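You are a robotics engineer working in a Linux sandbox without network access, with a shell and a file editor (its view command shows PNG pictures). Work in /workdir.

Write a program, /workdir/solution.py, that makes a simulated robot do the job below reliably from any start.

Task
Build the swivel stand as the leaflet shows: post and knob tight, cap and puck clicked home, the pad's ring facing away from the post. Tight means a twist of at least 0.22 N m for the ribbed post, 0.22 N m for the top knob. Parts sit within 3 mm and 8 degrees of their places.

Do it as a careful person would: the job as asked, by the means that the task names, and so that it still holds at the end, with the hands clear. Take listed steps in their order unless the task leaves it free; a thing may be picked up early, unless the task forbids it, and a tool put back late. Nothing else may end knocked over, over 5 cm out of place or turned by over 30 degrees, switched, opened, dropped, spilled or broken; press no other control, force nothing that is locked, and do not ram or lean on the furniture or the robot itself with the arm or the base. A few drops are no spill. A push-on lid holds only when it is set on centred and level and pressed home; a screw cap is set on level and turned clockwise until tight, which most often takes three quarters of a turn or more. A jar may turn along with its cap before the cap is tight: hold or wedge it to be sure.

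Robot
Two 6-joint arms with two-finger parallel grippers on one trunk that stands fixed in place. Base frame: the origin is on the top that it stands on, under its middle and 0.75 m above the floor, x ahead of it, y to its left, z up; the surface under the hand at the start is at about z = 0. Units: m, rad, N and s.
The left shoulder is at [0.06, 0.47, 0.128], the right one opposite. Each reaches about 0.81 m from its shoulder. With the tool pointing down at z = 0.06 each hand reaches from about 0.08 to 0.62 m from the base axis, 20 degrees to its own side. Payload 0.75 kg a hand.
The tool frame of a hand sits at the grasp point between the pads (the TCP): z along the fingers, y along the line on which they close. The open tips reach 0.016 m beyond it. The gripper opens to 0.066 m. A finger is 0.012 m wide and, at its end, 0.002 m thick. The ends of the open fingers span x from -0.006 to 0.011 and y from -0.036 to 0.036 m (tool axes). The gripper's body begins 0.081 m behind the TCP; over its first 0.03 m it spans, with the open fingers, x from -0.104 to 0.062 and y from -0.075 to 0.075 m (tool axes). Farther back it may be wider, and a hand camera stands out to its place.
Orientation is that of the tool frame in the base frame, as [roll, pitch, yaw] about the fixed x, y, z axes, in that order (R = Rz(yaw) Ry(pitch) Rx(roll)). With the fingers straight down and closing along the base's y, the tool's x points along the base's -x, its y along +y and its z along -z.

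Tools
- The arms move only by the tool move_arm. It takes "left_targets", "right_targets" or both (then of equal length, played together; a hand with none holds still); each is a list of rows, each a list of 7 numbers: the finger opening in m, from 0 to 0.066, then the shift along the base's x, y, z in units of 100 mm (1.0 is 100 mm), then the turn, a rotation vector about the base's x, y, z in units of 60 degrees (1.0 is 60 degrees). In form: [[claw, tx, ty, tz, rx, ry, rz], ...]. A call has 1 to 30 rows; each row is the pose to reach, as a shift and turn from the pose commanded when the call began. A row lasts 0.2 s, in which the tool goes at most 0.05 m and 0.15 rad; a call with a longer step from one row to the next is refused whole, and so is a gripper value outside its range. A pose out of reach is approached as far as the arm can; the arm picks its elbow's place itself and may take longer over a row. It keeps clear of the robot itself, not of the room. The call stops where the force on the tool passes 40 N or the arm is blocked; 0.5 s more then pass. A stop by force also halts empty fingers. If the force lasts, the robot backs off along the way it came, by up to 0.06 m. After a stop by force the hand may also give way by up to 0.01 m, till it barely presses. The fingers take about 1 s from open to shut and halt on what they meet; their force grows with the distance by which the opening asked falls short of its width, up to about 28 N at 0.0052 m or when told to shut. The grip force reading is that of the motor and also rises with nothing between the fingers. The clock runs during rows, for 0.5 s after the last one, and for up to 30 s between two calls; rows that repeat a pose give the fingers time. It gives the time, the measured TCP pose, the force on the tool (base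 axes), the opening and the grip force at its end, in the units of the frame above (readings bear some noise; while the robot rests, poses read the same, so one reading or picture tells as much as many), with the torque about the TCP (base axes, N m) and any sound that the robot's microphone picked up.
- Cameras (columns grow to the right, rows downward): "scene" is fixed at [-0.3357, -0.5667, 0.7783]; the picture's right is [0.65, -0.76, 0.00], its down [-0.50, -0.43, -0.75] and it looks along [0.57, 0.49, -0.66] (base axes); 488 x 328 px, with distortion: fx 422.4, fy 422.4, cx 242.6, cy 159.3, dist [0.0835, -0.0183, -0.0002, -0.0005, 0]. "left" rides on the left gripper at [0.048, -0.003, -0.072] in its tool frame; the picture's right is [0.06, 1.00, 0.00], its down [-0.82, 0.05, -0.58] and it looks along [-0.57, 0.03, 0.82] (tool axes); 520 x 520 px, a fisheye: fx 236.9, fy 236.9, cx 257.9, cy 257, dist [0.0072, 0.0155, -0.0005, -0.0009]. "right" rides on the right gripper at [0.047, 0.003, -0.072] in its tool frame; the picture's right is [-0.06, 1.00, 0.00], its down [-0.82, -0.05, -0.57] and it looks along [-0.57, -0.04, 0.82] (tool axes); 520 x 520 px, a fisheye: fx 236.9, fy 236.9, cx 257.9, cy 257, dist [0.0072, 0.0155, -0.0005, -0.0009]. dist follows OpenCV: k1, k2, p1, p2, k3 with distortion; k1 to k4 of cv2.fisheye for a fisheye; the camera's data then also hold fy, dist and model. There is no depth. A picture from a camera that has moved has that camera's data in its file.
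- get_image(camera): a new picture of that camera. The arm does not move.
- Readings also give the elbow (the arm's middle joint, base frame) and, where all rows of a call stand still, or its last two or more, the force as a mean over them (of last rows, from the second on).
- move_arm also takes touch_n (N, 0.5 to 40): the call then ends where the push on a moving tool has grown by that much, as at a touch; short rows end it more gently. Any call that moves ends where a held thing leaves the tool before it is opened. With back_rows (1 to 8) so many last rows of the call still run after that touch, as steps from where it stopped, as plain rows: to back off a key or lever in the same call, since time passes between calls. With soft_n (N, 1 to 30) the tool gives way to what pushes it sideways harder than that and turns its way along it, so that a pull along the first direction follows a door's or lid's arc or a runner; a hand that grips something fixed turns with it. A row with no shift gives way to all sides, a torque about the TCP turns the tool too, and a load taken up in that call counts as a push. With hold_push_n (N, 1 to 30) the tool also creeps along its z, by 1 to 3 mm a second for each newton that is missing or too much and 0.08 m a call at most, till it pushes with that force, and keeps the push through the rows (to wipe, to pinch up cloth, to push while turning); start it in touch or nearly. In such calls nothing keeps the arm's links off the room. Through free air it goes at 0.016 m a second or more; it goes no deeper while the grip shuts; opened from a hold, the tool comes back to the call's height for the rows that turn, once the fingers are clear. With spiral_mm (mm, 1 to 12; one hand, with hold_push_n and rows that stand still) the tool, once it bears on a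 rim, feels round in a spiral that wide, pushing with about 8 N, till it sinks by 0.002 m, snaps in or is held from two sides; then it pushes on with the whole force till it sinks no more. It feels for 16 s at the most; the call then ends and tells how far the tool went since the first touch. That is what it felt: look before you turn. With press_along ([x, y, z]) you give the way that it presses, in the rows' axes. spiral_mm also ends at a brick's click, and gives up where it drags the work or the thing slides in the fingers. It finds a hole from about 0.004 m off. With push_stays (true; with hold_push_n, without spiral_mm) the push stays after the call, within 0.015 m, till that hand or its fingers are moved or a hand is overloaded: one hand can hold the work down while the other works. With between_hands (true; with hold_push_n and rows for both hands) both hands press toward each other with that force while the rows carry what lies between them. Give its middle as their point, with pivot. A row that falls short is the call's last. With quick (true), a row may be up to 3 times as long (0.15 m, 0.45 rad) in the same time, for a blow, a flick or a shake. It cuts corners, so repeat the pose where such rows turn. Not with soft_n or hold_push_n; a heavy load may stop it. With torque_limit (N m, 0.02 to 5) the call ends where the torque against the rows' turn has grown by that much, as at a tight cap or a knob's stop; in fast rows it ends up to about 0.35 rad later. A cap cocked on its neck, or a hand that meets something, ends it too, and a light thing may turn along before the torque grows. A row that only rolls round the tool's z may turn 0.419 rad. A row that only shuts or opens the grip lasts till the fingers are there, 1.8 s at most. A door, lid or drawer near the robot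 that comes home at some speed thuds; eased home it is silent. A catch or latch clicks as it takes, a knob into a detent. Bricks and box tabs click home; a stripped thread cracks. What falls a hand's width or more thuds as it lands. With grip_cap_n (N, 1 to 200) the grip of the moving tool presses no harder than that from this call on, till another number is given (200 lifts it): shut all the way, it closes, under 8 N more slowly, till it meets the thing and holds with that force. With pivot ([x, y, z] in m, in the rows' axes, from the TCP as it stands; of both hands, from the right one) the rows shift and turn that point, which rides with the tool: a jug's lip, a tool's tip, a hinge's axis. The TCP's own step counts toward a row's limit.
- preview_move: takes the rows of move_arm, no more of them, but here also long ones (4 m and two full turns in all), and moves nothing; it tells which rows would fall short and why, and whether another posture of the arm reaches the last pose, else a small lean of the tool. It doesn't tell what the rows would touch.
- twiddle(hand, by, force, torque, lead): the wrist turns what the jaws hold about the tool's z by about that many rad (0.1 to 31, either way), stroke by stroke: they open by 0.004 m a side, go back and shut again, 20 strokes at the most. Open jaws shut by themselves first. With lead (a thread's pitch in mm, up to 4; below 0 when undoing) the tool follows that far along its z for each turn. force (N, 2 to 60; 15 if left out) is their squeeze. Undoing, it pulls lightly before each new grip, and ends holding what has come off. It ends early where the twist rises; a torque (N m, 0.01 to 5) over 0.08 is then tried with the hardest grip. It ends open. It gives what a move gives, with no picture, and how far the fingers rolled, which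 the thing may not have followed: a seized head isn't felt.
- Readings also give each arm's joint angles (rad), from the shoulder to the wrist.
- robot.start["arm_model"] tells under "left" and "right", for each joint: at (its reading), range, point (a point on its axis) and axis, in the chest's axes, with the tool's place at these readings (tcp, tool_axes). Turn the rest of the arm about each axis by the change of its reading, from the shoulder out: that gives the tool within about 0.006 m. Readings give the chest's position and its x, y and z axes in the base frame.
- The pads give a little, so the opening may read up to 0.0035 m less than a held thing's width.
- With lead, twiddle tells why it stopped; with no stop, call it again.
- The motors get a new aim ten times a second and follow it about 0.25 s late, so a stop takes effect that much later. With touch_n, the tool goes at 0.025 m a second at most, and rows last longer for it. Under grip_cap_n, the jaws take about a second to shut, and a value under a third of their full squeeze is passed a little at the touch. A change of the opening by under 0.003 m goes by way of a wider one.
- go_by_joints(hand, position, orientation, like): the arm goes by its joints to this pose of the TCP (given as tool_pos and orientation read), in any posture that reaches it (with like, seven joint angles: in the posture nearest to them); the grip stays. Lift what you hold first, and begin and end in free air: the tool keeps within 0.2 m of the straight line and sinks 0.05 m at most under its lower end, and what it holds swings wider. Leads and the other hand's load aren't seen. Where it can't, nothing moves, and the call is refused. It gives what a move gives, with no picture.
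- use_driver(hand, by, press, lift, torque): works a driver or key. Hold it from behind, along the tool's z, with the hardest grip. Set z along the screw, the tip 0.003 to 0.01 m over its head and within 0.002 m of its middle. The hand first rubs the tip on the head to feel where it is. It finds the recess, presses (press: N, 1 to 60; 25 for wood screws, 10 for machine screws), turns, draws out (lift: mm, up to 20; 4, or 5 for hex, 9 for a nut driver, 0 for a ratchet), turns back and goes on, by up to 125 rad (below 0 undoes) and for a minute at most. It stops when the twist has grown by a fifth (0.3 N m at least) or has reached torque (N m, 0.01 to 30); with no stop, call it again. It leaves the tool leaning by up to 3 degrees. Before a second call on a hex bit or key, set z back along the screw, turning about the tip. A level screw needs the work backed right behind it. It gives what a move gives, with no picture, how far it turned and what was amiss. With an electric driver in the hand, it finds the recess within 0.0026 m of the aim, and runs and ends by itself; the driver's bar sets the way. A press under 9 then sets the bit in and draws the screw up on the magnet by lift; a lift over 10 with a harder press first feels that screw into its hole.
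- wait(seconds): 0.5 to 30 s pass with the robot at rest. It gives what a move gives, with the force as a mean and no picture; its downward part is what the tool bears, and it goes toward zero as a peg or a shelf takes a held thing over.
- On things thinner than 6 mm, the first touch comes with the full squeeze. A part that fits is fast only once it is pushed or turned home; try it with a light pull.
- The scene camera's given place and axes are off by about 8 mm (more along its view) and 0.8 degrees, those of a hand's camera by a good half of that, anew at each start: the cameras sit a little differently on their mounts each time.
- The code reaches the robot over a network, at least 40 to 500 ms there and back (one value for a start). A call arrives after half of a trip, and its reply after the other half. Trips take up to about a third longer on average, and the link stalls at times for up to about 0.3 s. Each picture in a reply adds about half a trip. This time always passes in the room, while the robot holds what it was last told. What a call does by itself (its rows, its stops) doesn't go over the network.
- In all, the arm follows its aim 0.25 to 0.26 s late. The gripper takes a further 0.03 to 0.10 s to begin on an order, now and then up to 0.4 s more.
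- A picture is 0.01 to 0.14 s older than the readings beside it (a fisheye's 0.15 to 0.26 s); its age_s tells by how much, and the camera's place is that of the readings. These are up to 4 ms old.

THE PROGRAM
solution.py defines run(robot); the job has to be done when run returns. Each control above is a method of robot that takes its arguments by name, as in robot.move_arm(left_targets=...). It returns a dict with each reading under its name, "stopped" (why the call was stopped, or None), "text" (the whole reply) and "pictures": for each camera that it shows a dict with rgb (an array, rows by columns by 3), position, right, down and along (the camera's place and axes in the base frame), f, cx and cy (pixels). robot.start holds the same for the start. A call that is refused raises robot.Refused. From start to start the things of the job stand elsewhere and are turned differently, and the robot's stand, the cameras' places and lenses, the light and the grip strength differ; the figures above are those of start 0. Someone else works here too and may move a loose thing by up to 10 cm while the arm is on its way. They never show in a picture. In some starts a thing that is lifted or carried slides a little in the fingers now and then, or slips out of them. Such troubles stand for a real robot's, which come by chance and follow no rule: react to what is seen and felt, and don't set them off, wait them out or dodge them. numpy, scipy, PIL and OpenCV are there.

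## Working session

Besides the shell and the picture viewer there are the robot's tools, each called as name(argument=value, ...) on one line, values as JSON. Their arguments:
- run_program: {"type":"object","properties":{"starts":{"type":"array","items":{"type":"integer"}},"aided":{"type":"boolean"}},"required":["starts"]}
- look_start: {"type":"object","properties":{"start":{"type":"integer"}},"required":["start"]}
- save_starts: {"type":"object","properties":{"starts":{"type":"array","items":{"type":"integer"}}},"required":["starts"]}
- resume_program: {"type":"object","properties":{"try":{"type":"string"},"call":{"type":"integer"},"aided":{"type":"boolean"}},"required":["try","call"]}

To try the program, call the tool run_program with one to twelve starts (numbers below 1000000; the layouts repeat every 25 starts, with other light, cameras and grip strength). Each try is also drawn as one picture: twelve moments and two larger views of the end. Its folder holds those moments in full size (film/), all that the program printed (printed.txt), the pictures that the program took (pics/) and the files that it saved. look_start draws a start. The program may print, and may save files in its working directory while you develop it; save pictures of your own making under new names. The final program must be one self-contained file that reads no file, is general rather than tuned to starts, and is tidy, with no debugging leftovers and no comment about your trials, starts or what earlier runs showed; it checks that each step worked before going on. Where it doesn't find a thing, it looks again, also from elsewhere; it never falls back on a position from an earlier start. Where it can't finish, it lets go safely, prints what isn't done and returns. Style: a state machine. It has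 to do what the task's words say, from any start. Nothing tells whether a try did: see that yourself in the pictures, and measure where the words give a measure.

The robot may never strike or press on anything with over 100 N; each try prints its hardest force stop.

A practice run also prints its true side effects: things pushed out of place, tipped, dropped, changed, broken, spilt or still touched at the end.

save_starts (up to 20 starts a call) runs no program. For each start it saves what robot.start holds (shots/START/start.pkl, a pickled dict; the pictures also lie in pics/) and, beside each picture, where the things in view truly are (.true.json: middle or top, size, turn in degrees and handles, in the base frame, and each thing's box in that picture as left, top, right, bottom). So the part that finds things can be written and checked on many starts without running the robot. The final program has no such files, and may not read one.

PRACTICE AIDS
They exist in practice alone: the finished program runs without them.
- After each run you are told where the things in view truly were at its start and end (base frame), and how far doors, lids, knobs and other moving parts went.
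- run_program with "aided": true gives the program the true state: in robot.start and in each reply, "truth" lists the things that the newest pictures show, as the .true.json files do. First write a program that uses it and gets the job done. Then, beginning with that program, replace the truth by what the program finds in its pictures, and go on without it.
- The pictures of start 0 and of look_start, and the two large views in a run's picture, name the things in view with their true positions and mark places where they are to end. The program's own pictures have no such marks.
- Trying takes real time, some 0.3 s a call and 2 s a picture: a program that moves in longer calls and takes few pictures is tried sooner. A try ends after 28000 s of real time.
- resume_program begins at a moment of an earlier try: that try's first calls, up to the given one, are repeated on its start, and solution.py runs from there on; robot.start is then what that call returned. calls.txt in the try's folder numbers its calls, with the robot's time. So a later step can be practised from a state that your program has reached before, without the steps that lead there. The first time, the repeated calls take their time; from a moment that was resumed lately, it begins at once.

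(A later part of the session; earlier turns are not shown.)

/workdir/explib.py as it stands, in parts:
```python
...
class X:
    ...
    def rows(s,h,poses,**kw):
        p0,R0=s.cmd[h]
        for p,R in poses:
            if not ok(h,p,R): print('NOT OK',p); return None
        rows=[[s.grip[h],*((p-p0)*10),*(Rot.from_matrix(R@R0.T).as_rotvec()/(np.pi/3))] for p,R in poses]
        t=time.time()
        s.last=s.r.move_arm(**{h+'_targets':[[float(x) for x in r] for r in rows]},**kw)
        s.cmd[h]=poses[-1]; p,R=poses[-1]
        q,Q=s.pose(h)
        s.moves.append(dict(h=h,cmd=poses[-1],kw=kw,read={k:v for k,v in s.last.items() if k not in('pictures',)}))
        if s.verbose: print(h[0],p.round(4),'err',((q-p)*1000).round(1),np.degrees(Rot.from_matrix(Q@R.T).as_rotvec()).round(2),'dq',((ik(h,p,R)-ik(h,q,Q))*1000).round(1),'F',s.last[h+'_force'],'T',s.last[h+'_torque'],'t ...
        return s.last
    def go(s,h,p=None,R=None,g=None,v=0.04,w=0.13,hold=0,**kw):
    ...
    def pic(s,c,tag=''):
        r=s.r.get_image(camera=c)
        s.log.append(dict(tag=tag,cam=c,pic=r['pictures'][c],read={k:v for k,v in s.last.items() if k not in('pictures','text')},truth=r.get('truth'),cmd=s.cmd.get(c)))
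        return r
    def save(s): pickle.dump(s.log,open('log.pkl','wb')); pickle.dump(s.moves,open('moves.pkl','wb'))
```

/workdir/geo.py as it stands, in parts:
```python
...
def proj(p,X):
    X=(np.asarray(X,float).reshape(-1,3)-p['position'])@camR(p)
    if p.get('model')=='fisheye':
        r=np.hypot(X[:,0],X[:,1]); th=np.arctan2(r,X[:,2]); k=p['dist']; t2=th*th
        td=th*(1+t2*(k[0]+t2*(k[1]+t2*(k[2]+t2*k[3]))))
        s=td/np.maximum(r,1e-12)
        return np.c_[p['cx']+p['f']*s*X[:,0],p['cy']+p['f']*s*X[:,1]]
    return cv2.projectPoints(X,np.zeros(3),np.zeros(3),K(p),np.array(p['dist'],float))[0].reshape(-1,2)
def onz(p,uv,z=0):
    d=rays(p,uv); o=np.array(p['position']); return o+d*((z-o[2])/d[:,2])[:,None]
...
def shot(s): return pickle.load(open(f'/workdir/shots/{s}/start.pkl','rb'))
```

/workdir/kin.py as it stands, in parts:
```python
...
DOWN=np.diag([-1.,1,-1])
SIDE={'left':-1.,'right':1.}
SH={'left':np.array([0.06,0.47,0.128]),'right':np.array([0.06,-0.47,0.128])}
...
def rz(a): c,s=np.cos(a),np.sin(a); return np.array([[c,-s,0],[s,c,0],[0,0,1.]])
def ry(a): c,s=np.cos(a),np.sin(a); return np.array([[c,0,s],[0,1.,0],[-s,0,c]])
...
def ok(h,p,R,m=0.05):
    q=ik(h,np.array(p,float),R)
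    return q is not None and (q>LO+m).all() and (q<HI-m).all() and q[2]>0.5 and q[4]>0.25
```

run_program(starts=[0,5], aided=true)

```text
start 0: the program ran to its end; ended at 84 s after 65 calls; force stops 0; side effects: none; picture: runs/005_start0/film.png
truly, at the start (base frame, m): round base plate middle [0.176, 0.155, 0.03], turned -30.0 degrees; steel slug middle [0.379, 0.02, 0.007], turned -6.0 degrees; steel slug middle [0.446, 0.084, 0.007], turned 88.0 degrees; steel slug middle [0.316, 0.169, 0.007], turned -134.0 degrees; steel slug middle [0.3, 0.231, 0.007], turned 4.0 degrees; base cover middle [0.227, 0.424, 0.017], turned 110.0 degrees; silver trim ring middle [0.297, -0.039, 0.004], turned 21.0 degrees; white glide ring middle [0.224, -0.02, 0.004], turned -34.0 degrees; white glide ring middle [0.373, -0.062, 0.004], turned 168.0 degrees; two armed collar middle [0.288, -0.217, 0.017], turned 165.0 degrees; pinned link middle [0.536, -0.378, 0.014], turned -73.0 degrees; pad socket middle [0.2, -0.091, 0.018], turned -76.0 degrees; ring marked pad middle [0.405, -0.343, 0.069], turned -90.0 degrees; watch cradle middle [0.198, -0.247, 0.013], turned 81.0 degrees; ribbed post middle [0.318, 0.045, 0.043], turned 18.0 degrees; top knob middle [0.44, -0.175, 0.01], turned 149.0 degrees
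truly, at the end (base frame, m): round base plate middle [0.176, 0.155, 0.03], turned -30.0 degrees; steel slug middle [0.379, 0.02, 0.007], turned -6.0 degrees; steel slug middle [0.446, 0.084, 0.007], turned 88.0 degrees; steel slug middle [0.316, 0.169, 0.007], turned -134.0 degrees; steel slug middle [0.3, 0.231, 0.007], turned 4.0 degrees; base cover middle [0.227, 0.424, 0.017], turned 110.0 degrees; silver trim ring middle [0.297, -0.039, 0.004], turned 21.0 degrees; white glide ring middle [0.224, -0.02, 0.004], turned -34.0 degrees; white glide ring middle [0.373, -0.062, 0.004], turned 168.0 degrees; two armed collar middle [0.288, -0.217, 0.017], turned 165.0 degrees; pinned link middle [0.536, -0.378, 0.014], turned -73.0 degrees; pad socket middle [0.2, -0.091, 0.018], turned -76.0 degrees; ring marked pad middle [0.405, -0.343, 0.069], turned -90.0 degrees; watch cradle middle [0.198, -0.247, 0.013], turned 81.0 degrees; ribbed post middle [0.318, 0.045, 0.043], turned 18.0 degrees; top knob middle [0.44, -0.175, 0.01], turned 149.0 degrees
r [-2.  -1.  -2.1] [-1.3  -0.55 -0.02] dq [-12.   -6.1   1.5  19.7 -11.1 -17.5] F [0.9, 1.4, -0.3] T [0.04, 0.03, -0.04] t 46.0 None 2.4
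dither
r [ 0.2751 -0.047   0.1685] err [ 2.  -4.5 -1.6] [-0.58 -0.19 -0.74] dq [  5.    5.9 -14.8   7.5   1.4  -8.2] F [-3.8, -7.5, -1.9] T [0.01, -0.04, -0.07] t 47.8 None 1.3
r [ 0.2751 -0.047   0.1685] err [ 0.  -1.  -7.4] [-1.05  0.05 -0.16] dq [ -2.1 -10.8  -7.8   7.4   1.9  -5.3] F [0.7, 0.9, -0.6] T [-0.07, 0.06, 0.06] t 52.8 None 3.4
dither
r [ 0.2535 -0.0452  0.1853] err [  3.1  -2.2 -13.3] [-2.56  0.15  0.19] dq [  1.  -30.4   2.8  16.3 -14.1   4.3] F [0.8, -0.1, -3.1] T [0.11, -0.02, 0.09] t 54.5 None 1.8
r [ 0.2535 -0.0452  0.1853] err [-0.5  0.8 -5.2] [-1.36 -0.63  0.09] dq [-10.1 -15.5   6.7  19.7  -8.4  -8.5] F [2.6, 6.7, 2.0] T [-0.03, 0.08, 0.01] t 57.3 None 1.9
dither
r [ 0.2786 -0.1173  0.1784] err [-1.5  0.8 -3.6] [-1.39 -0.25 -0.25] dq [-11.9 -13.6   6.8  16.4 -11.8 -18.1] F [3.4, 6.3, 0.8] T [0.0, 0.05, -0.13] t 58.3 None 0.8
r [ 0.2786 -0.1173  0.1784] err [-2.4 -1.7 -1.7] [-1.03 -0.26  0.1 ] dq [-9.2 -0.3 -5.3 13.3 -7.4 -8.9] F [0.0, -0.8, -1.0] T [-0.01, 0.05, -0.05] t 63.2 None 3.7
dither
r [ 0.2791 -0.0767  0.144 ] err [-0.4 -5.1 -1. ] [-0.88 -0.44 -0.76] dq [ -1.4   8.7 -16.7  14.3  -1.8 -17.1] F [-3.8, -7.4, -2.1] T [-0.09, 0.04, -0.05] t 64.2 None 0.7
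r [ 0.2791 -0.0767  0.144 ] err [-0.2 -0.7 -4. ] [-0.64 -0.47  0.04] dq [-5.1 -4.  -7.5 12.8  5.5 -6.6] F [1.8, 4.6, 0.4] T [-0.04, 0.03, 0.01] t 67.0 None 2.4
dither
r [ 0.2123 -0.1101  0.1736] err [ 1.3  2.3 -2.9] [-0.6  -0.49 -0.61] dq [ -5.2 -14.2   8.8  12.   -1.1 -17.7] F [3.3, 6.0, 0.9] T [0.07, 0.0, -0.1] t 68.3 None 1.0
r [ 0.2123 -0.1101  0.1736] err [ 0.4 -1.8 -1.9] [-0.56 -0.37 -0.15] dq [-2.1 -0.2 -6.3  9.9  0.1 -6.3] F [1.4, 2.3, 0.6] T [-0.07, 0.08, 0.03] t 73.3 None 3.3
dither
r [ 0.2592 -0.0893  0.1998] err [-3.2 -0.3  1.1] [-0.34 -0.17 -0.36] dq [ -8.9   3.6  -1.4   5.4  -6.  -15.2] F [-4.4, -6.9, -3.6] T [0.01, -0.06, -0.1] t 74.5 None 1.5
r [ 0.2592 -0.0893  0.1998] err [-0.7 -0.1 -2.1] [-0.31  0.16 -0.19] dq [-1.4 -3.  -2.6  0.1 -0.5 -4.7] F [1.0, 1.5, 0.1] T [-0.07, -0.04, 0.0] t 77.2 None 2.0
dither
r [ 0.2648 -0.068   0.1751] err [ 0.7 -4.7 -0.2] [-0.63 -0.22  0.14] dq [  2.3   8.3 -13.1   8.5  -3.3   4.3] F [-2.9, -7.6, -2.5] T [-0.03, 0.09, 0.07] t 78.8 None 1.2
r [ 0.2648 -0.068   0.1751] err [-0.3 -0.5 -2. ] [-0.7  -0.33  0.2 ] dq [-4.8 -4.2 -0.3 10.6 -3.9 -2.1] F [1.6, 2.7, 1.1] T [-0.07, 0.06, 0.03] t 83.8 None 3.7

start 5: the program ran to its end; ended at 90 s after 65 calls; force stops 0; side effects: none; picture: runs/005_start5/film.png
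truly, at the start (base frame, m): round base plate middle [0.202, 0.157, 0.03], turned -74.0 degrees; steel slug middle [0.447, 0.262, 0.007], turned -30.0 degrees; steel slug middle [0.433, 0.162, 0.007], turned 156.0 degrees; steel slug middle [0.35, -0.136, 0.007], turned -99.0 degrees; steel slug middle [0.394, 0.298, 0.007], turned 3.0 degrees; base cover middle [0.243, 0.46, 0.017], turned -144.0 degrees; silver trim ring middle [0.296, -0.02, 0.004], turned -103.0 degrees; white glide ring middle [0.223, -0.097, 0.004], turned -125.0 degrees; white glide ring middle [0.423, 0.029, 0.004], turned 107.0 degrees; two armed collar middle [0.148, -0.261, 0.017], turned -80.0 degrees; pinned link middle [0.504, -0.349, 0.014], turned 113.0 degrees; pad socket middle [0.259, -0.164, 0.018], turned -98.0 degrees; ring marked pad middle [0.405, -0.343, 0.069], turned -90.0 degrees; watch cradle middle [0.297, -0.396, 0.013], turned -110.0 degrees; ribbed post middle [0.149, 0.296, 0.043], turned 114.0 degrees; top knob middle [0.428, -0.154, 0.01], turned -133.0 degrees
truly, at the end (base frame, m): round base plate middle [0.202, 0.157, 0.03], turned -74.0 degrees; steel slug middle [0.447, 0.262, 0.007], turned -30.0 degrees; steel slug middle [0.433, 0.162, 0.007], turned 156.0 degrees; steel slug middle [0.35, -0.136, 0.007], turned -99.0 degrees; steel slug middle [0.394, 0.298, 0.007], turned 3.0 degrees; base cover middle [0.243, 0.46, 0.017], turned -144.0 degrees; silver trim ring middle [0.296, -0.02, 0.004], turned -103.0 degrees; white glide ring middle [0.223, -0.097, 0.004], turned -125.0 degrees; white glide ring middle [0.423, 0.029, 0.004], turned 107.0 degrees; two armed collar middle [0.148, -0.261, 0.017], turned -80.0 degrees; pinned link middle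 [0.504, -0.349, 0.014], turned 113.0 degrees; pad socket middle [0.259, -0.164, 0.018], turned -98.0 degrees; ring marked pad middle [0.405, -0.343, 0.069], turned -90.0 degrees; watch cradle middle [0.297, -0.396, 0.013], turned -110.0 degrees; ribbed post middle [0.149, 0.296, 0.043], turned 114.0 degrees; top knob middle [0.428, -0.154, 0.01], turned -133.0 degrees
  1.3] [-0.61 -0.59  0.11] dq [-7.8  6.  -4.2 14.5 -6.3 -9.8] F [0.8, 2.5, -0.7] T [0.07, -0.06, -0.01] t 51.0 None 2.7
dither
r [ 0.2751 -0.047   0.1685] err [ 0.7 -4.4  2.6] [ 0.06  0.13 -0.85] dq [  6.7  14.2 -13.9  -2.6  -0.4  -8.1] F [-3.5, -7.9, -2.4] T [-0.01, -0.02, -0.08] t 52.9 None 1.3
r [ 0.2751 -0.047   0.1685] err [-0.3 -1.2 -0.3] [ 0.06  0.13 -0.05] dq [ 1.8  4.6 -8.3 -2.6  3.7  1. ] F [0.7, 2.1, -0.2] T [0.03, 0.0, -0.01] t 58.0 None 3.3
dither
r [ 0.2535 -0.0452  0.1853] err [ 0.7 -1.5 -8. ] [-1.76 -0.29  0.37] dq [ -4.7 -16.1  -1.7  17.3  -8.    1.7] F [0.5, 1.0, -2.8] T [0.07, -0.03, 0.05] t 59.8 None 1.8
r [ 0.2535 -0.0452  0.1853] err [-0.8 -1.9 -3.3] [-1.41 -0.48  0.03] dq [ -7.4  -6.7  -0.6  17.6 -11.6  -6.8] F [0.2, 0.0, -1.4] T [-0.02, 0.02, 0.03] t 62.7 None 1.9
dither
r [ 0.2786 -0.1173  0.1784] err [ 1.6  1.5 -0.4] [-0.83 -0.57 -0.25] dq [ -6.3 -12.3  15.8  16.1 -10.8 -12.2] F [4.1, 7.2, 1.7] T [-0.01, -0.03, -0.06] t 63.8 None 0.8
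r [ 0.2786 -0.1173  0.1784] err [-1.3 -1.5  0.7] [-0.49 -0.26 -0.13] dq [-4.8  3.6 -2.5  8.3 -5.9 -7.9] F [-0.2, -0.4, 0.1] T [-0.03, 0.08, 0.03] t 69.0 None 3.8
dither
r [ 0.2791 -0.0767  0.144 ] err [-1.3 -5.8  4.1] [-0.23 -0.27 -0.76] dq [  1.2  21.  -17.9   6.1  -4.4 -13.1] F [-3.0, -5.7, -1.9] T [-0.09, -0.02, -0.05] t 70.0 None 1.3
r [ 0.2791 -0.0767  0.144 ] err [-1.4 -2.2 -0.3] [-0.22 -0.21  0.04] dq [ -2.5   7.7 -12.6   5.2   3.3  -2.7] F [-0.3, -0.1, -0.7] T [0.04, -0.08, -0.01] t 72.9 None 1.9
dither
r [ 0.2123 -0.1101  0.1736] err [ 1.7 -0.1  0.9] [-0.15 -0.37 -0.55] dq [  0.7  -1.4   4.7   7.1  -3.3 -10. ] F [2.4, 6.1, 1.7] T [0.04, -0.04, -0.07] t 74.2 None 1.0
r [ 0.2123 -0.1101  0.1736] err [-0.7 -2.8  3.3] [ 0.03  0.   -0.15] dq [ 1.4 11.3 -3.9 -0.3 -6.9 -1.1] F [-0.7, -1.6, -1.5] T [0.07, 0.05, 0.04] t 79.3 None 3.9
dither
r [ 0.2592 -0.0893  0.1998] err [-2.9 -3.1  3.3] [ 0.25  0.45 -0.13] dq [  1.5  15.  -10.3  -9.1  -4.4  -0.6] F [-4.0, -5.8, -2.7] T [0.04, -0.02, -0.07] t 80.6 None 1.4
r [ 0.2592 -0.0893  0.1998] err [-0.6 -0.8  1.2] [ 0.1   0.5  -0.13] dq [ 3.6  1.8  1.4 -8.6 -5.8  1.4] F [-0.5, -1.5, -1.4] T [0.04, 0.03, -0.01] t 83.5 None 1.9
dither
r [ 0.2648 -0.068   0.1751] err [-0.6 -5.1  4. ] [-0.26 -0.49  0.14] dq [ -0.4  18.4 -14.2   9.7  -4.4   1.5] F [-3.0, -7.0, -2.2] T [-0.02, 0.11, 0.05] t 85.3 None 1.3
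r [ 0.2648 -0.068   0.1751] err [-1.  -1.3  0.7] [-0.36 -0.36 -0.15] dq [-4.5  4.2 -3.9  8.5 -3.1 -7.5] F [-1.1, -2.0, -2.4] T [0.03, -0.07, -0.03] t 90.4 None 3.7
```

```bash
cd /workdir; ls -l --time-style=full-iso runs/005_start*/{solution.py,moves.pkl,film.png} | cut -c30-; head -62 runs/005_start0/printed.txt | sed -e 's/r \[[^]]*\] err/ /' -e 's/ T \[.*//' | cut -c1-400
```

```text
234 1970-01-01 00:00:00.000000000 +0000 runs/005_start0/film.png
646 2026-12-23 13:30:36.559041666 +0000 runs/005_start0/moves.pkl
183 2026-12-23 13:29:27.549307693 +0000 runs/005_start0/solution.py
387 1970-01-01 00:00:00.000000000 +0000 runs/005_start5/film.png
875 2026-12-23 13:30:41.350345510 +0000 runs/005_start5/moves.pkl
183 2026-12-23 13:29:29.243045505 +0000 runs/005_start5/solution.py
right hand would fall short: row 1 (row 1: the arm is stretched; short by 0.155 m and 0.0 rad; no clear posture reaches the last pose from here)
{'stopped': None, 'text': 'every row is in reach', 'every row is in reach': '', 'truth': [{'name': 'round base plate', 'centre': [0.176, 0.155, 0.03], 'size': [0.132, 0.132, 0.06], 'yaw': -30.0, 'tilt': 0, 'foot_top_z': [0.0, 0.06]}, {'name': 'steel slug', 'centre': [0.379, 0.02, 0.007], 'size': [0.028, 0.028, 0.014], 'yaw': -6.0, 'tilt': 0, 'foot_top_z': [0.0, 0.014]}, {'name': 'steel slug', 'cen
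l [0.3  0.4  0.25] err [ 1.3 -1.9  5. ] [-0.89 -0.17  0.2 ] dq [  5.4  -2.3  18.5 -14.2  -9.    0.7] F [4.3, -0.9, 2.7]
  [-4.5 -3.9 -3.6] [-0.78 -0.12  0.21] dq [ -8.7   9.3 -26.5   7.4   5.6  -6.1] F [-3.1, -7.0, -1.1]
  [-3.5 -2.9 -3.3] [-0.49 -0.4  -0.04] dq [ -8.7   9.4 -25.7  10.   11.2 -10.7] F [-2.4, -6.3, -2.5]
  [-3.5 -2.6 -3.1] [-0.49 -0.4  -0.04] dq [ -8.9   8.5 -23.6  10.   10.1 -10.9] F [-2.2, -6.4, -1.8]
  [-3.4 -2.4 -3. ] [-0.38 -0.52 -0.04] dq [ -9.4   9.7 -25.   11.   13.  -11.5] F [-2.2, -5.5, -1.7]
axis 0 1
  [-5.4 -1.9 -2.7] [-0.38 -0.52 -0.04] dq [-13.8  11.2 -26.4  11.   12.8 -15.9] F [-4.4, -7.0, -1.3]
  [-5.4 -1.6 -2.7] [-0.44 -0.51 -0.21] dq [-14.1   9.6 -24.1  11.4  11.1 -19.3] F [-3.5, -7.7, -2.4]
  [-4.7 -1.9 -1.8] [-0.49 -0.4  -0.09] dq [-11.8   8.9 -19.9  10.    6.1 -14.7] F [-3.4, -7.1, -1.9]
  [-4.5 -1.6 -0.6] [-0.49 -0.52 -0.09] dq [-12.4   8.9 -15.9  11.8   2.9 -15.5] F [-4.1, -6.6, -2.5]
  [-5.1 -1.8 -1.2] [-0.49 -0.4  -0.09] dq [-12.6   9.7 -19.2  10.    4.6 -15.5] F [-4.2, -7.7, -3.0]
  [-4.1 -1.5 -1.7] [-0.49 -0.52 -0.09] dq [-11.7   7.7 -17.8  11.9   6.1 -14.7] F [-3.9, -7.0, -1.8]
  [-4.9 -1.7 -1.6] [-0.49 -0.52 -0.09] dq [-13.    9.7 -20.6  11.9   6.9 -16.1] F [-4.0, -7.0, -1.3]
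axis 0 -1
  [-2.6 -1.7 -1.6] [-0.49 -0.52 -0.09] dq [ -8.6   6.1 -14.9  11.9   4.9 -11.6] F [-2.4, -5.2, -1.3]
  [ 0.  -0.6 -1.8] [-0.21 -0.63 -0.09] dq [-4.4  2.2 -9.6 11.6  8.7 -7.4] F [0.6, 1.7, 1.6]
  [ 2.1 -0.5 -1.9] [-0.21 -0.63 -0.09] dq [-0.4 -1.4 -4.2 11.6  7.  -3.4] F [2.2, 1.7, 1.8]
  [ 2.3 -0.4 -2.8] [-0.38 -0.52 -0.09] dq [ 0.1 -5.  -1.6 11.   4.5 -2.8] F [2.0, 4.5, 1.4]
  [ 3.3 -1.1 -3.8] [-0.61 -0.4  -0.09] dq [ 2.8 -7.9 -0.5 10.9  1.7 -0.2] F [3.4, 5.7, 1.8]
  [ 3.1 -1.  -4.9] [-0.72 -0.4  -0.21] dq [ 2.  -9.8 -1.3 11.7  2.5 -3.1] F [4.2, 6.5, 1.7]
  [ 2.7 -0.4 -6. ] [-0.78 -0.29 -0.09] dq [  1.3 -12.9  -0.2  10.2   2.8  -1.7] F [3.2, 6.8, 2.1]
axis 1 1
  [ 2.6 -2.4 -6. ] [-0.78 -0.29 -0.21] dq [  2.9  -6.2 -10.6  10.2   6.4  -2.1] F [1.8, 4.2, -0.5]
  [ 0.7 -4.5 -5.7] [-1.01 -0.17 -0.09] dq [  1.1   0.5 -20.   10.    4.7  -1.8] F [-0.9, -4.4, -2.4]
  [ 0.1 -4.3 -2.5] [-0.72 -0.4  -0.21] dq [ -1.    6.7 -18.9  11.6   3.5  -6. ] F [-1.5, -6.5, -2.3]
  [ 0.9 -3.6 -0.5] [-0.44 -0.51 -0.21] dq [  0.1   8.  -14.3  11.4   2.9  -4.9] F [-2.1, -8.5, -2.1]
  [ 0.5 -4.4 -1.2] [-0.49 -0.51 -0.21] dq [ -0.2  10.4 -20.4  11.8   5.7  -5.2] F [-3.1, -8.4, -2.5]
  [ 1.1 -4.1 -0.6] [-0.44 -0.51 -0.21] dq [  0.9   9.5 -17.   11.3   4.2  -4. ] F [-2.9, -8.3, -2.6]
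  [ 0.9 -4.7 -1.3] [-0.49 -0.51 -0.21] dq [  0.8  10.9 -21.7  11.7   6.5  -4.1] F [-2.9, -8.0, -2.9]
axis 1 -1
  [ 0.8 -2.5 -1.3] [-0.49 -0.51 -0.21] dq [ -1.3   3.6 -10.1  11.7   2.2  -6.1] F [0.1, -4.1, -1.0]
  [ 1.   0.1 -1.3] [-0.32 -0.57 -0.21] dq [-3.  -3.2  0.6 11.5  1.4 -7.8] F [1.8, 3.8, 1.8]
  [ 0.5  0.6 -4.4] [-0.61 -0.4  -0.09] dq [-4.1 -9.6  0.3 10.7  2.4 -6.9] F [2.5, 5.9, 1.5]
  [-0.1  1.  -6.4] [-0.89 -0.29 -0.09] dq [ -5.7 -14.9   1.8  10.9   0.8  -8.6] F [3.3, 8.1, 1.6]
  [-1.2  0.7 -6.3] [-0.89 -0.29 -0.09] dq [ -7.6 -12.2  -2.1  10.9   2.  -10.6] F [3.9, 8.7, 1.4]
  [-1.8  1.4 -6.8] [-0.89 -0.29 -0.09] dq [ -9.4 -13.9  -1.2  10.9   2.9 -12.5] F [2.5, 9.8, 1.3]
  [-2.8  1.4 -6.9] [-1.01 -0.29 -0.09] dq [-11.8 -13.8  -1.8  11.7   1.5 -15. ] F [3.7, 7.5, 0.6]
axis 2 1
  [-3.1  0.1 -9.6] [-1.18 -0.17 -0.09] dq [-11.  -12.9 -12.4  11.1   7.6 -14.1] F [1.7, 4.3, -1.5]
  [ -3.7  -1.  -11.3] [-1.58  0.   -0.21] dq [-11.2 -14.6 -15.6  11.1   4.8 -16.3] F [-0.7, 0.3, -2.7]
  [ -4.1  -1.7 -12.4] [-1.7   0.   -0.21] dq [-11.8 -13.4 -21.2  11.9   7.4 -16.8] F [-0.2, 0.1, -3.7]
  [ -3.6  -1.7 -11.8] [-1.7   0.   -0.09] dq [-10.8 -13.5 -18.9  11.9   5.3 -13.8] F [-1.9, -0.1, -3.0]
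  [ -3.5  -1.5 -12.1] [-1.58  0.   -0.09] dq [-10.4 -12.9 -20.8  11.1   8.4 -13.3] F [-0.8, -1.0, -3.7]
  [ -3.8  -1.5 -12.8] [-1.7   0.   -0.21] dq [-11.4 -13.9 -21.6  11.8   8.4 -16.2] F [-0.5, 0.2, -3.9]
  [ -3.3  -1.1 -13.5] [-1.58  0.   -0.09] dq [-10.4 -14.7 -22.8  11.1  12.2 -13.1] F [-1.4, 0.1, -2.2]
axis 2 -1
  [ -3.   -0.5 -11.2] [-1.41 -0.11 -0.09] dq [-10.6 -13.8 -16.4  11.7   8.4 -13.4] F [0.9, 3.8, -1.5]
  [-2.7  0.  -9.1] [-1.18 -0.17 -0.09] dq [-10.1 -12.2 -11.7  11.1   6.3 -12.9] F [2.0, 5.4, 0.2]
  [-2.1  1.3 -7.3] [-0.95 -0.29 -0.09] dq [-10.2 -13.6  -3.5  11.3   3.9 -13. ] F [3.6, 8.2, 1.4]
  [-2.1  1.1 -6.6] [-0.84 -0.29 -0.09] dq [ -9.7 -11.4  -4.5  10.5   4.6 -12.5] F [2.6, 7.8, 0.7]
  [-1.8  1.5 -5. ] [-0.72 -0.4  -0.09] dq [ -9.9 -10.7  -0.3  11.5   2.3 -12.8] F [1.3, 7.4, 1.0]
  [-1.6  1.9 -3.7] [-0.49 -0.52 -0.09] dq [ -9.9  -8.5   0.8  11.8   3.5 -13. ] F [2.2, 5.8, 0.8]
  [-1.6  1.8 -3.9] [-0.49 -0.52 -0.09] dq [ -9.8  -8.4  -0.2  11.8   4.3 -13. ] F [2.1, 5.7, 1.3]
dither
  [-3.3  1.4 -4.5] [-1.42 -0.3   0.79] dq [-16.  -15.6   7.1  16.8 -11.   -6.8] F [2.7, 7.6, 0.6]
  [-2.  -1.  -2.1] [-1.3  -0.55 -0.02] dq [-12.   -6.1   1.5  19.7 -11.1 -17.5] F [0.9, 1.4, -0.3]
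dither
  [ 2.  -4.5 -1.6] [-0.58 -0.19 -0.74] dq [  5.    5.9 -14.8   7.5   1.4  -8.2] F [-3.8, -7.5, -1.9]
  [ 0.  -1.  -7.4] [-1.05  0.05 -0.16] dq [ -2.1 -10.8  -7.8   7.4   1.9  -5.3] F [0.7, 0.9, -0.6]
dither
```

```bash
cd /workdir; cat >> explib.py <<'E'
def hand_points(g=0.066):
    P=[]
    for z in np.linspace(0.016,-0.08,9):
        t=(0.016-z)/0.096
        for s in(-1,1):
            for x in(-0.006-0.03*t,0.011+0.03*t):
                for y in (0,0.003+0.02*t): P.append([x,s*(g/2+y),z])
    for z in(-0.081,-0.11):
        for x in np.linspace(-0.104,0.062,8):
            for y in np.linspace(-0.075,0.075,7): P.append([x,y,z])
    return np.array(P)
def clear(truth,p,R):
    P=hand_points()@R.T+p
    if P[:,2].min()<0.028: return False
    if ((P[:,0]>0.49+P[:,2]*0.4)&(P[:,1]>-0.3)&(P[:,1]<0.22)).any(): return False
    if np.hypot(P[:,0],P[:,1]).min()<0.08: return False
    for s in(-1,1):
        if np.hypot(P[:,0]-0.06,P[:,1]-s*0.47).min()<0.11: return False
    for t in truth:
        d=np.linalg.norm(P[:,:2]-t['centre'][:2],axis=1)
        if ((d<max(t['size'][:2])/2+0.02)&(P[:,2]<t['foot_top_z'][1]+0.018)).any(): return False
    return True
def view_pose(truth,h,c,yaw,tilt,elev):
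    R=rz(yaw)@ry(tilt)@DOWN; d=rz(yaw)@np.array([np.cos(elev),0,-np.sin(elev)])
    for dist in np.arange(0.055,0.16,0.005):
        p=np.array(c)-d*dist-R@np.array([0.048,0,-0.07])
        if clear(truth,p,R) and ok(h,p,R) and ok(h,[p[0],p[1],0.19],R): return p,R
E
python3 -c "
from geo import *
p=shot(5)['pictures']['scene']
print(onz(p,np.array([[1243-878,1485-1180],[1428-878,1484-1180],[1446-878,1513-1180]])/1.8,0.012))"
cat explib.py > solution.py; cat >> solution.py <<'E'
def run(robot):
    x=X(robot); x.verbose=False
    T=robot.start['truth']
    def at(n): return np.array([t for t in T if t['name']==n][0]['centre'])
    def views(h,c,tag):
        az=np.arctan2(*(c-SH[h])[[1,0]])
        for yaw,tilt,elev in((0,0,1.45),(0,-0.8,0.6),(1.2,-0.6,0.8),(-1.2,-0.6,0.8),(-2.5,0,1.0)):
            v=view_pose(T,h,c,az+yaw,tilt,elev)
            if v is None: continue
            p,R=v
            if x.go(h,[p[0],p[1],max(0.19,p[2])],R) is None: continue
            x.go(h,p,R); x.pic(h,tag); x.go(h,[p[0],p[1],max(0.19,p[2])],R)
        x.go(h,R=rz(az)@DOWN)
    x.go('left',[0.3,0.4,0.22],DOWN)
    h='right'
    for y in (-0.10,-0.18):
        for z,xx in ((0.29,0.57),(0.20,0.53),(0.115,0.49)):
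            x.go(h,[xx,y,z],ry(-0.9)@DOWN); x.pic(h,'leaflet')
    x.go(h,[0.4,-0.18,0.2],DOWN)
    for n in ('top knob','pad socket','two armed collar','watch cradle','pinned link','ring marked pad','white glide ring','silver trim ring'): views(h,at(n),n)
    x.go(h,[0.3,-0.4,0.25],DOWN)
    for n in ('base cover','ribbed post','round base plate','steel slug'): views('left',at(n),n)
    views('left',np.array([0.19,0.045,0.006]),'cap')
    x.go('left',[0.4,0.2,0.2],DOWN)
    for y in (0.15,0.08):
        x.go('left',[0.49,y,0.115],ry(-0.9)@DOWN); x.pic('left','leaflet')
    x.save()
E
```

```text
[[ 0.19895051  0.03351164  0.012     ]
 [ 0.44935036 -0.08706531  0.012     ]
 [ 0.43991135 -0.14908977  0.012     ]]
```

run_program(starts=[5], aided=true)

```text
start 5: the program ran to its end; ended at 249 s after 153 calls; force stops 0; side effects: none; picture: runs/006_start5/film.png
truly, at the start (base frame, m): round base plate middle [0.202, 0.157, 0.03], turned -74.0 degrees; steel slug middle [0.447, 0.262, 0.007], turned -30.0 degrees; steel slug middle [0.433, 0.162, 0.007], turned 156.0 degrees; steel slug middle [0.35, -0.136, 0.007], turned -99.0 degrees; steel slug middle [0.394, 0.298, 0.007], turned 3.0 degrees; base cover middle [0.243, 0.46, 0.017], turned -144.0 degrees; silver trim ring middle [0.296, -0.02, 0.004], turned -103.0 degrees; white glide ring middle [0.223, -0.097, 0.004], turned -125.0 degrees; white glide ring middle [0.423, 0.029, 0.004], turned 107.0 degrees; two armed collar middle [0.148, -0.261, 0.017], turned -80.0 degrees; pinned link middle [0.504, -0.349, 0.014], turned 113.0 degrees; pad socket middle [0.259, -0.164, 0.018], turned -98.0 degrees; ring marked pad middle [0.405, -0.343, 0.069], turned -90.0 degrees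; watch cradle middle [0.297, -0.396, 0.013], turned -110.0 degrees; ribbed post middle [0.149, 0.296, 0.043], turned 114.0 degrees; top knob middle [0.428, -0.154, 0.01], turned -133.0 degrees
truly, at the end (base frame, m): round base plate middle [0.202, 0.157, 0.03], turned -74.0 degrees; steel slug middle [0.447, 0.262, 0.007], turned -30.0 degrees; steel slug middle [0.433, 0.162, 0.007], turned 156.0 degrees; steel slug middle [0.35, -0.136, 0.007], turned -99.0 degrees; steel slug middle [0.394, 0.298, 0.007], turned 3.0 degrees; base cover middle [0.243, 0.46, 0.017], turned -144.0 degrees; silver trim ring middle [0.296, -0.02, 0.004], turned -103.0 degrees; white glide ring middle [0.223, -0.097, 0.004], turned -125.0 degrees; white glide ring middle [0.423, 0.029, 0.004], turned 107.0 degrees; two armed collar middle [0.148, -0.261, 0.017], turned -80.0 degrees; pinned link middle [0.504, -0.349, 0.014], turned 113.0 degrees; pad socket middle [0.259, -0.164, 0.018], turned -98.0 degrees; ring marked pad middle [0.405, -0.343, 0.069], turned -90.0 degrees; watch cradle middle [0.297, -0.396, 0.013], turned -110.0 degrees; ribbed post middle [0.149, 0.296, 0.043], turned 114.0 degrees; top knob middle [0.428, -0.154, 0.01], turned -133.0 degrees
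```

```bash
cd /workdir; cat >> geo.py <<'E'
def rectview(p,target,half,n=400,gamma=0.6,up=None):
    "virtual pinhole view towards a 3D point"
    o=np.array(p['position']); z=np.array(target,float)-o; D=np.linalg.norm(z); z/=D
    x=-np.array(p['right']); x=x-z*(x@z); x/=np.linalg.norm(x); y=np.cross(z,x)
    g=np.linspace(-half,half,n); X=o+z*D+g[None,:,None]*x+g[:,None,None]*y
    uv=proj(p,X.reshape(-1,3)).reshape(n,n,2).astype(np.float32)
    im=cv2.remap(p['rgb'],uv[...,0],uv[...,1],cv2.INTER_CUBIC)
    return (255*(im[...,::-1]/255.)**gamma).astype(np.uint8)
def sheet(ims,cols,path='/workdir/tmp/a.png'):
    ims=list(ims)
    while len(ims)%cols: ims.append(np.zeros_like(ims[0]))
    cv2.imwrite(path,np.vstack([np.hstack(ims[i:i+cols]) for i in range(0,len(ims),cols)]))
E
python3 -c "
from geo import *
L=pickle.load(open('runs/006_start5/log.pkl','rb'))
print([(i,l['tag']) for i,l in enumerate(L)])
ims=[cv2.resize(l['pic']['rgb'][::-1,::-1,::-1][270:520,85:435],None,fx=2.4,fy=2.4,interpolation=cv2.INTER_CUBIC) for l in L if l['tag']=='leaflet']
print(len(ims))
sheet([(255*(i/255.)**0.7).astype(np.uint8) for i in ims[-5:-1]],2)
"
```

```text
[(0, 'leaflet'), (1, 'leaflet'), (2, 'leaflet'), (3, 'leaflet'), (4, 'leaflet'), (5, 'leaflet'), (6, 'top knob'), (7, 'top knob'), (8, 'pad socket'), (9, 'pad socket'), (10, 'pad socket'), (11, 'pad socket'), (12, 'two armed collar'), (13, 'two armed collar'), (14, 'two armed collar'), (15, 'two armed collar'), (16, 'watch cradle'), (17, 'watch cradle'), (18, 'watch cradle'), (19, 'white glide ring'), (20, 'white glide ring'), (21, 'white glide ring'), (22, 'white glide ring'), (23, 'silver trim ring'), (24, 'silver trim ring'), (25, 'silver trim ring'), (26, 'silver trim ring'), (27, 'base cover'), (28, 'ribbed post'), (29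, 'round base plate'), (30, 'round base plate'), (31, 'round base plate'), (32, 'steel slug'), (33, 'steel slug'), (34, 'cap'), (35, 'cap'), (36, 'leaflet'), (37, 'leaflet')]
8
```

View /workdir/tmp/a.png

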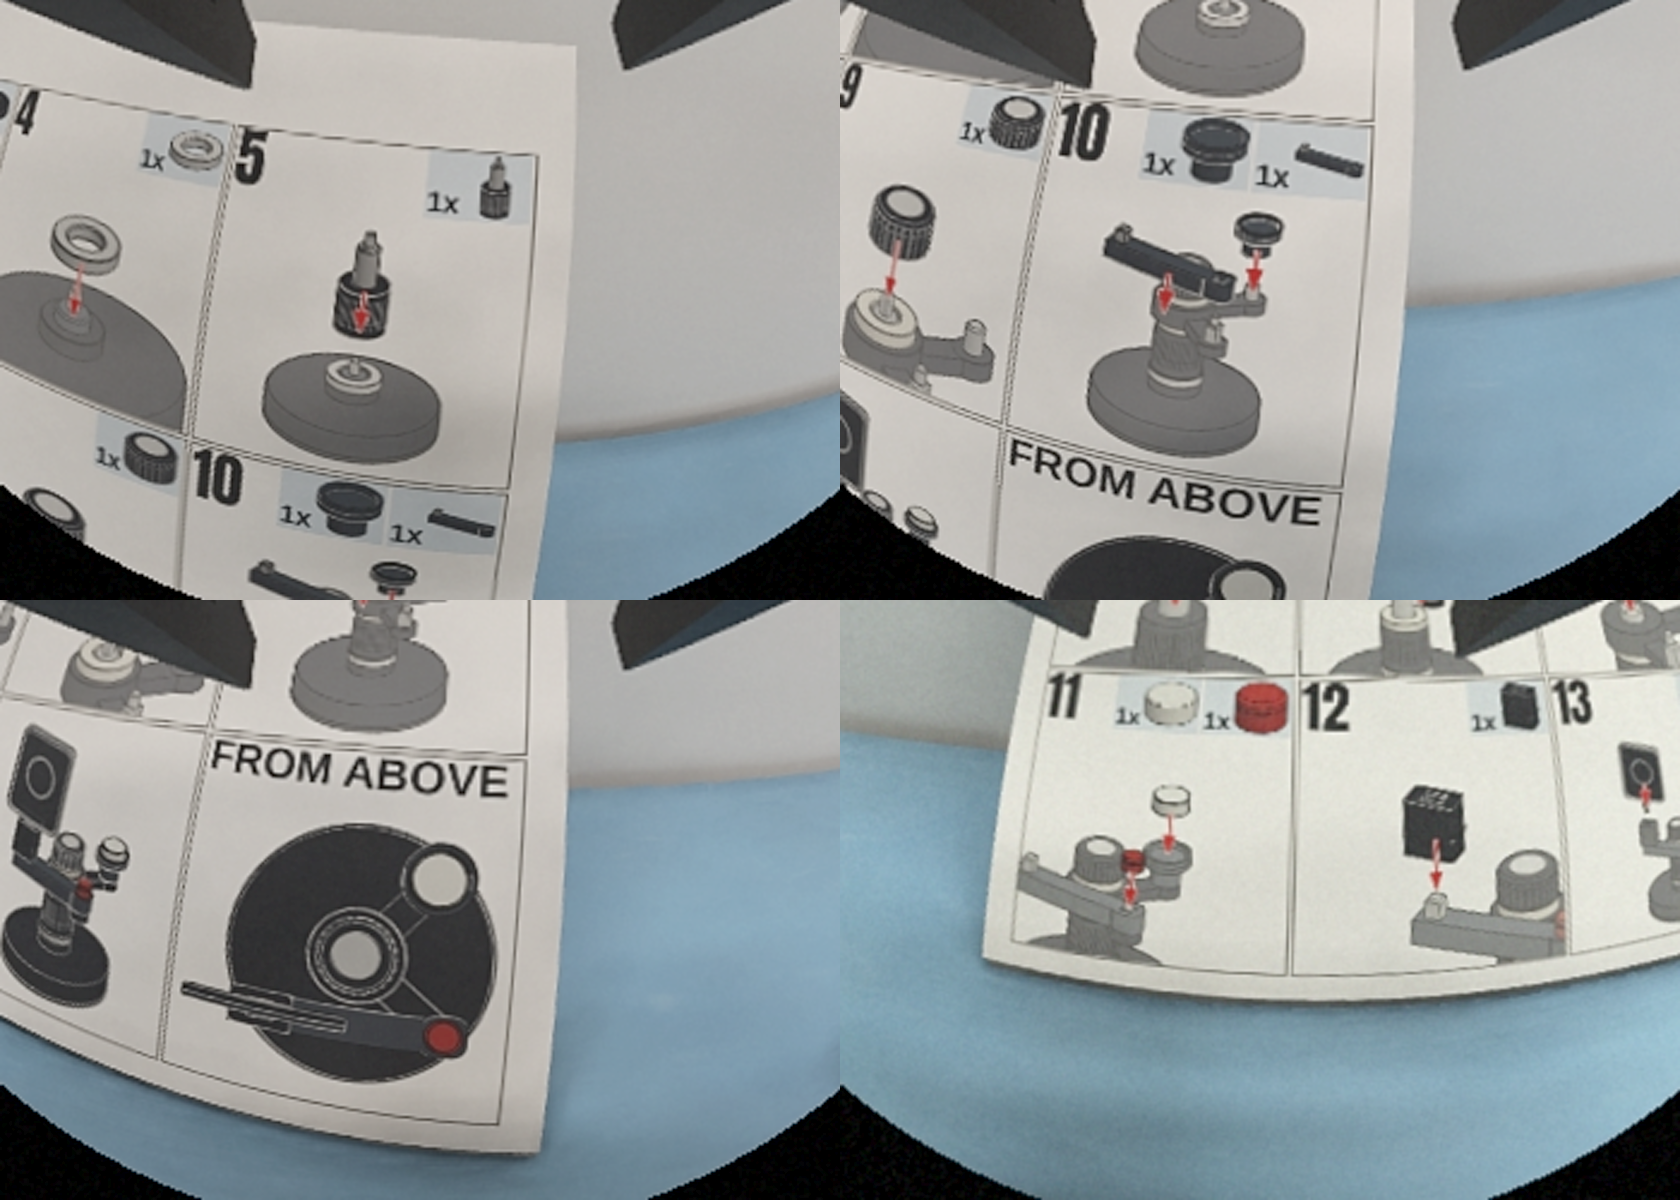

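```bash
cd /workdir; cat > tmp/v.py <<'E'
import sys; sys.path.insert(0,'/workdir')
from geo import *
L=pickle.load(open(sys.argv[1]+'/log.pkl','rb'))
ims=[]
for i in map(int,sys.argv[2:]):
    l=L[i]; p=l['pic']
    T=[t for t in l['truth'] if t['name']==l['tag']]
    c,half=(T[0]['centre'],max(T[0]['size'])*0.55+0.013) if T else ([0.19,0.04,0.006],0.03)
    im=rectview(p,c,half,400); cv2.putText(im,str(i),(5,25),0,.8,(0,0,255),2); ims.append(im)
sheet(ims,4)
E
python3 tmp/v.py runs/006_start5 7 8 9 12 13 14 16 17 20 24 27 28 29 30 33 35
```

```text
(no output)
```

View /workdir/tmp/a.png

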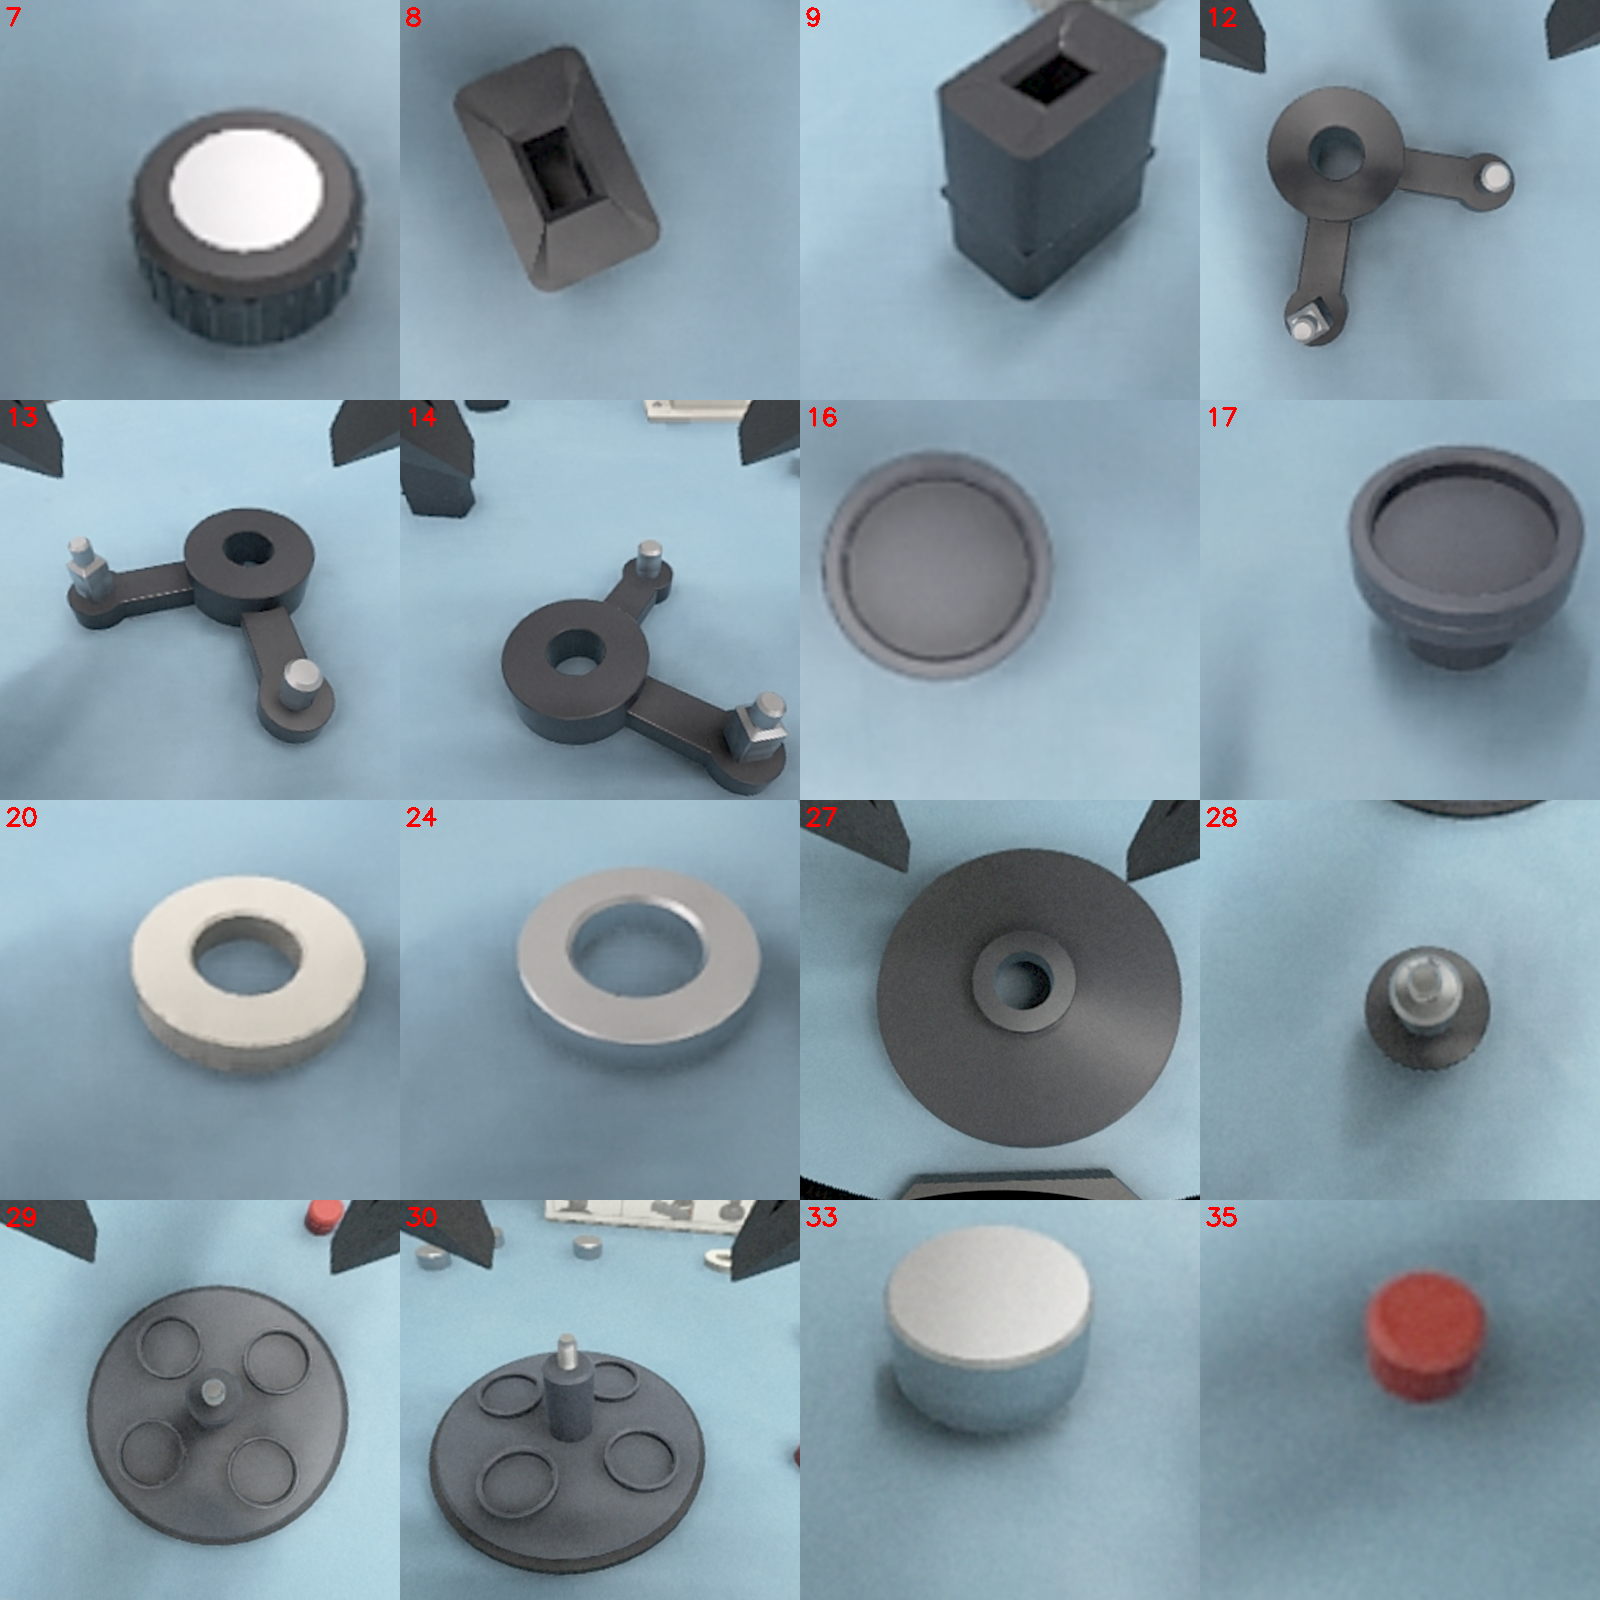

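```bash
cd /workdir; cat explib.py > solution.py; cat >> solution.py <<'E'
def run(robot):
    x=X(robot); x.verbose=False
    T=robot.start['truth']; pickle.dump(T,open('truth.pkl','wb'))
    def at(n): return np.array([t for t in T if t['name']==n][0]['centre'])
    def views(h,c,tag,V=((0,0,1.45),(0,-0.9,0.45),(0,-0.6,0.8),(1.0,-0.7,0.6),(-1.0,-0.7,0.6))):
        az=np.arctan2(*(c-SH[h])[[1,0]])
        for yaw,tilt,elev in V:
            v=view_pose(T,h,c,az+yaw,tilt,elev)
            if v is None: continue
            p,R=v
            if x.go(h,[p[0],p[1],max(0.19,p[2])],R) is None: continue
            x.go(h,p,R); x.pic(h,tag); x.go(h,[p[0],p[1],max(0.19,p[2])],R)
        x.go(h,R=rz(az)@DOWN)
    rng=np.random.default_rng(1)
    x.go('left',[0.3,0.45,0.25],DOWN)
    for h in('right','left'):
        s=-SIDE[h]
        x.go(h,[0.25,s*0.25,0.2],rz(-s*0.6)@DOWN)
        for g in(0.0,0.02,0.045,0.066):
            x.go(h,g=g,hold=3); x.pic(h,'fingers')
        n=0
        while n<14:
            p=np.array([rng.uniform(.16,.42),s*rng.uniform(-.05,.33),rng.uniform(.11,.26)])
            az=np.arctan2(*(p-SH[h])[[1,0]])
            R=rz(az+rng.uniform(-2,2)*(n>5))@ry(rng.uniform(-.3,.3)*(n%2))@DOWN
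            if not(ok(h,p,R) and clear(T,p,R) and ok(h,[p[0],p[1],max(0.19,p[2])],R)): continue
            if x.go(h,[p[0],p[1],max(0.19,p[2])],R) is None: continue
            if p[2]<0.19: x.go(h,p,R)
            x.pic(h,'survey'); n+=1
            if p[2]<0.19: x.go(h,[p[0],p[1],0.19],R)
        x.go(h,[0.28,s*0.25,0.2],rz(-s*0.6)@DOWN)
        if h=='right':
            views(h,at('pinned link'),'pinned link')
            c=at('ring marked pad')
            for dy,yaw,z,tilt in((0.0,0,0.06,-0.7),(0.06,-0.5,0.1,-0.7),(0.0,0,0.17,-0.4)):
                p=np.array([c[0]-0.045,c[1]+dy,z]); R=rz(yaw)@ry(tilt)@DOWN
                if clear([t for t in T if 'marked' not in t['name']],p,R):
                    x.go(h,[p[0],p[1],0.19],R); x.go(h,p,R); x.pic(h,'ring marked pad'); x.go(h,[p[0],p[1],0.19],R)
            x.go(h,[c[0],c[1]+0.0,0.18],rz(1.57)@DOWN); x.pic(h,'ring marked pad')
        else:
            for n in ('base cover','ribbed post'): views(h,at(n),n)
        x.go(h,[0.3,s*0.45,0.25],DOWN)
    x.save()
E
sed -i "s/print('NOT OK',p); //" solution.py explib.py
```

```text
(no output)
```

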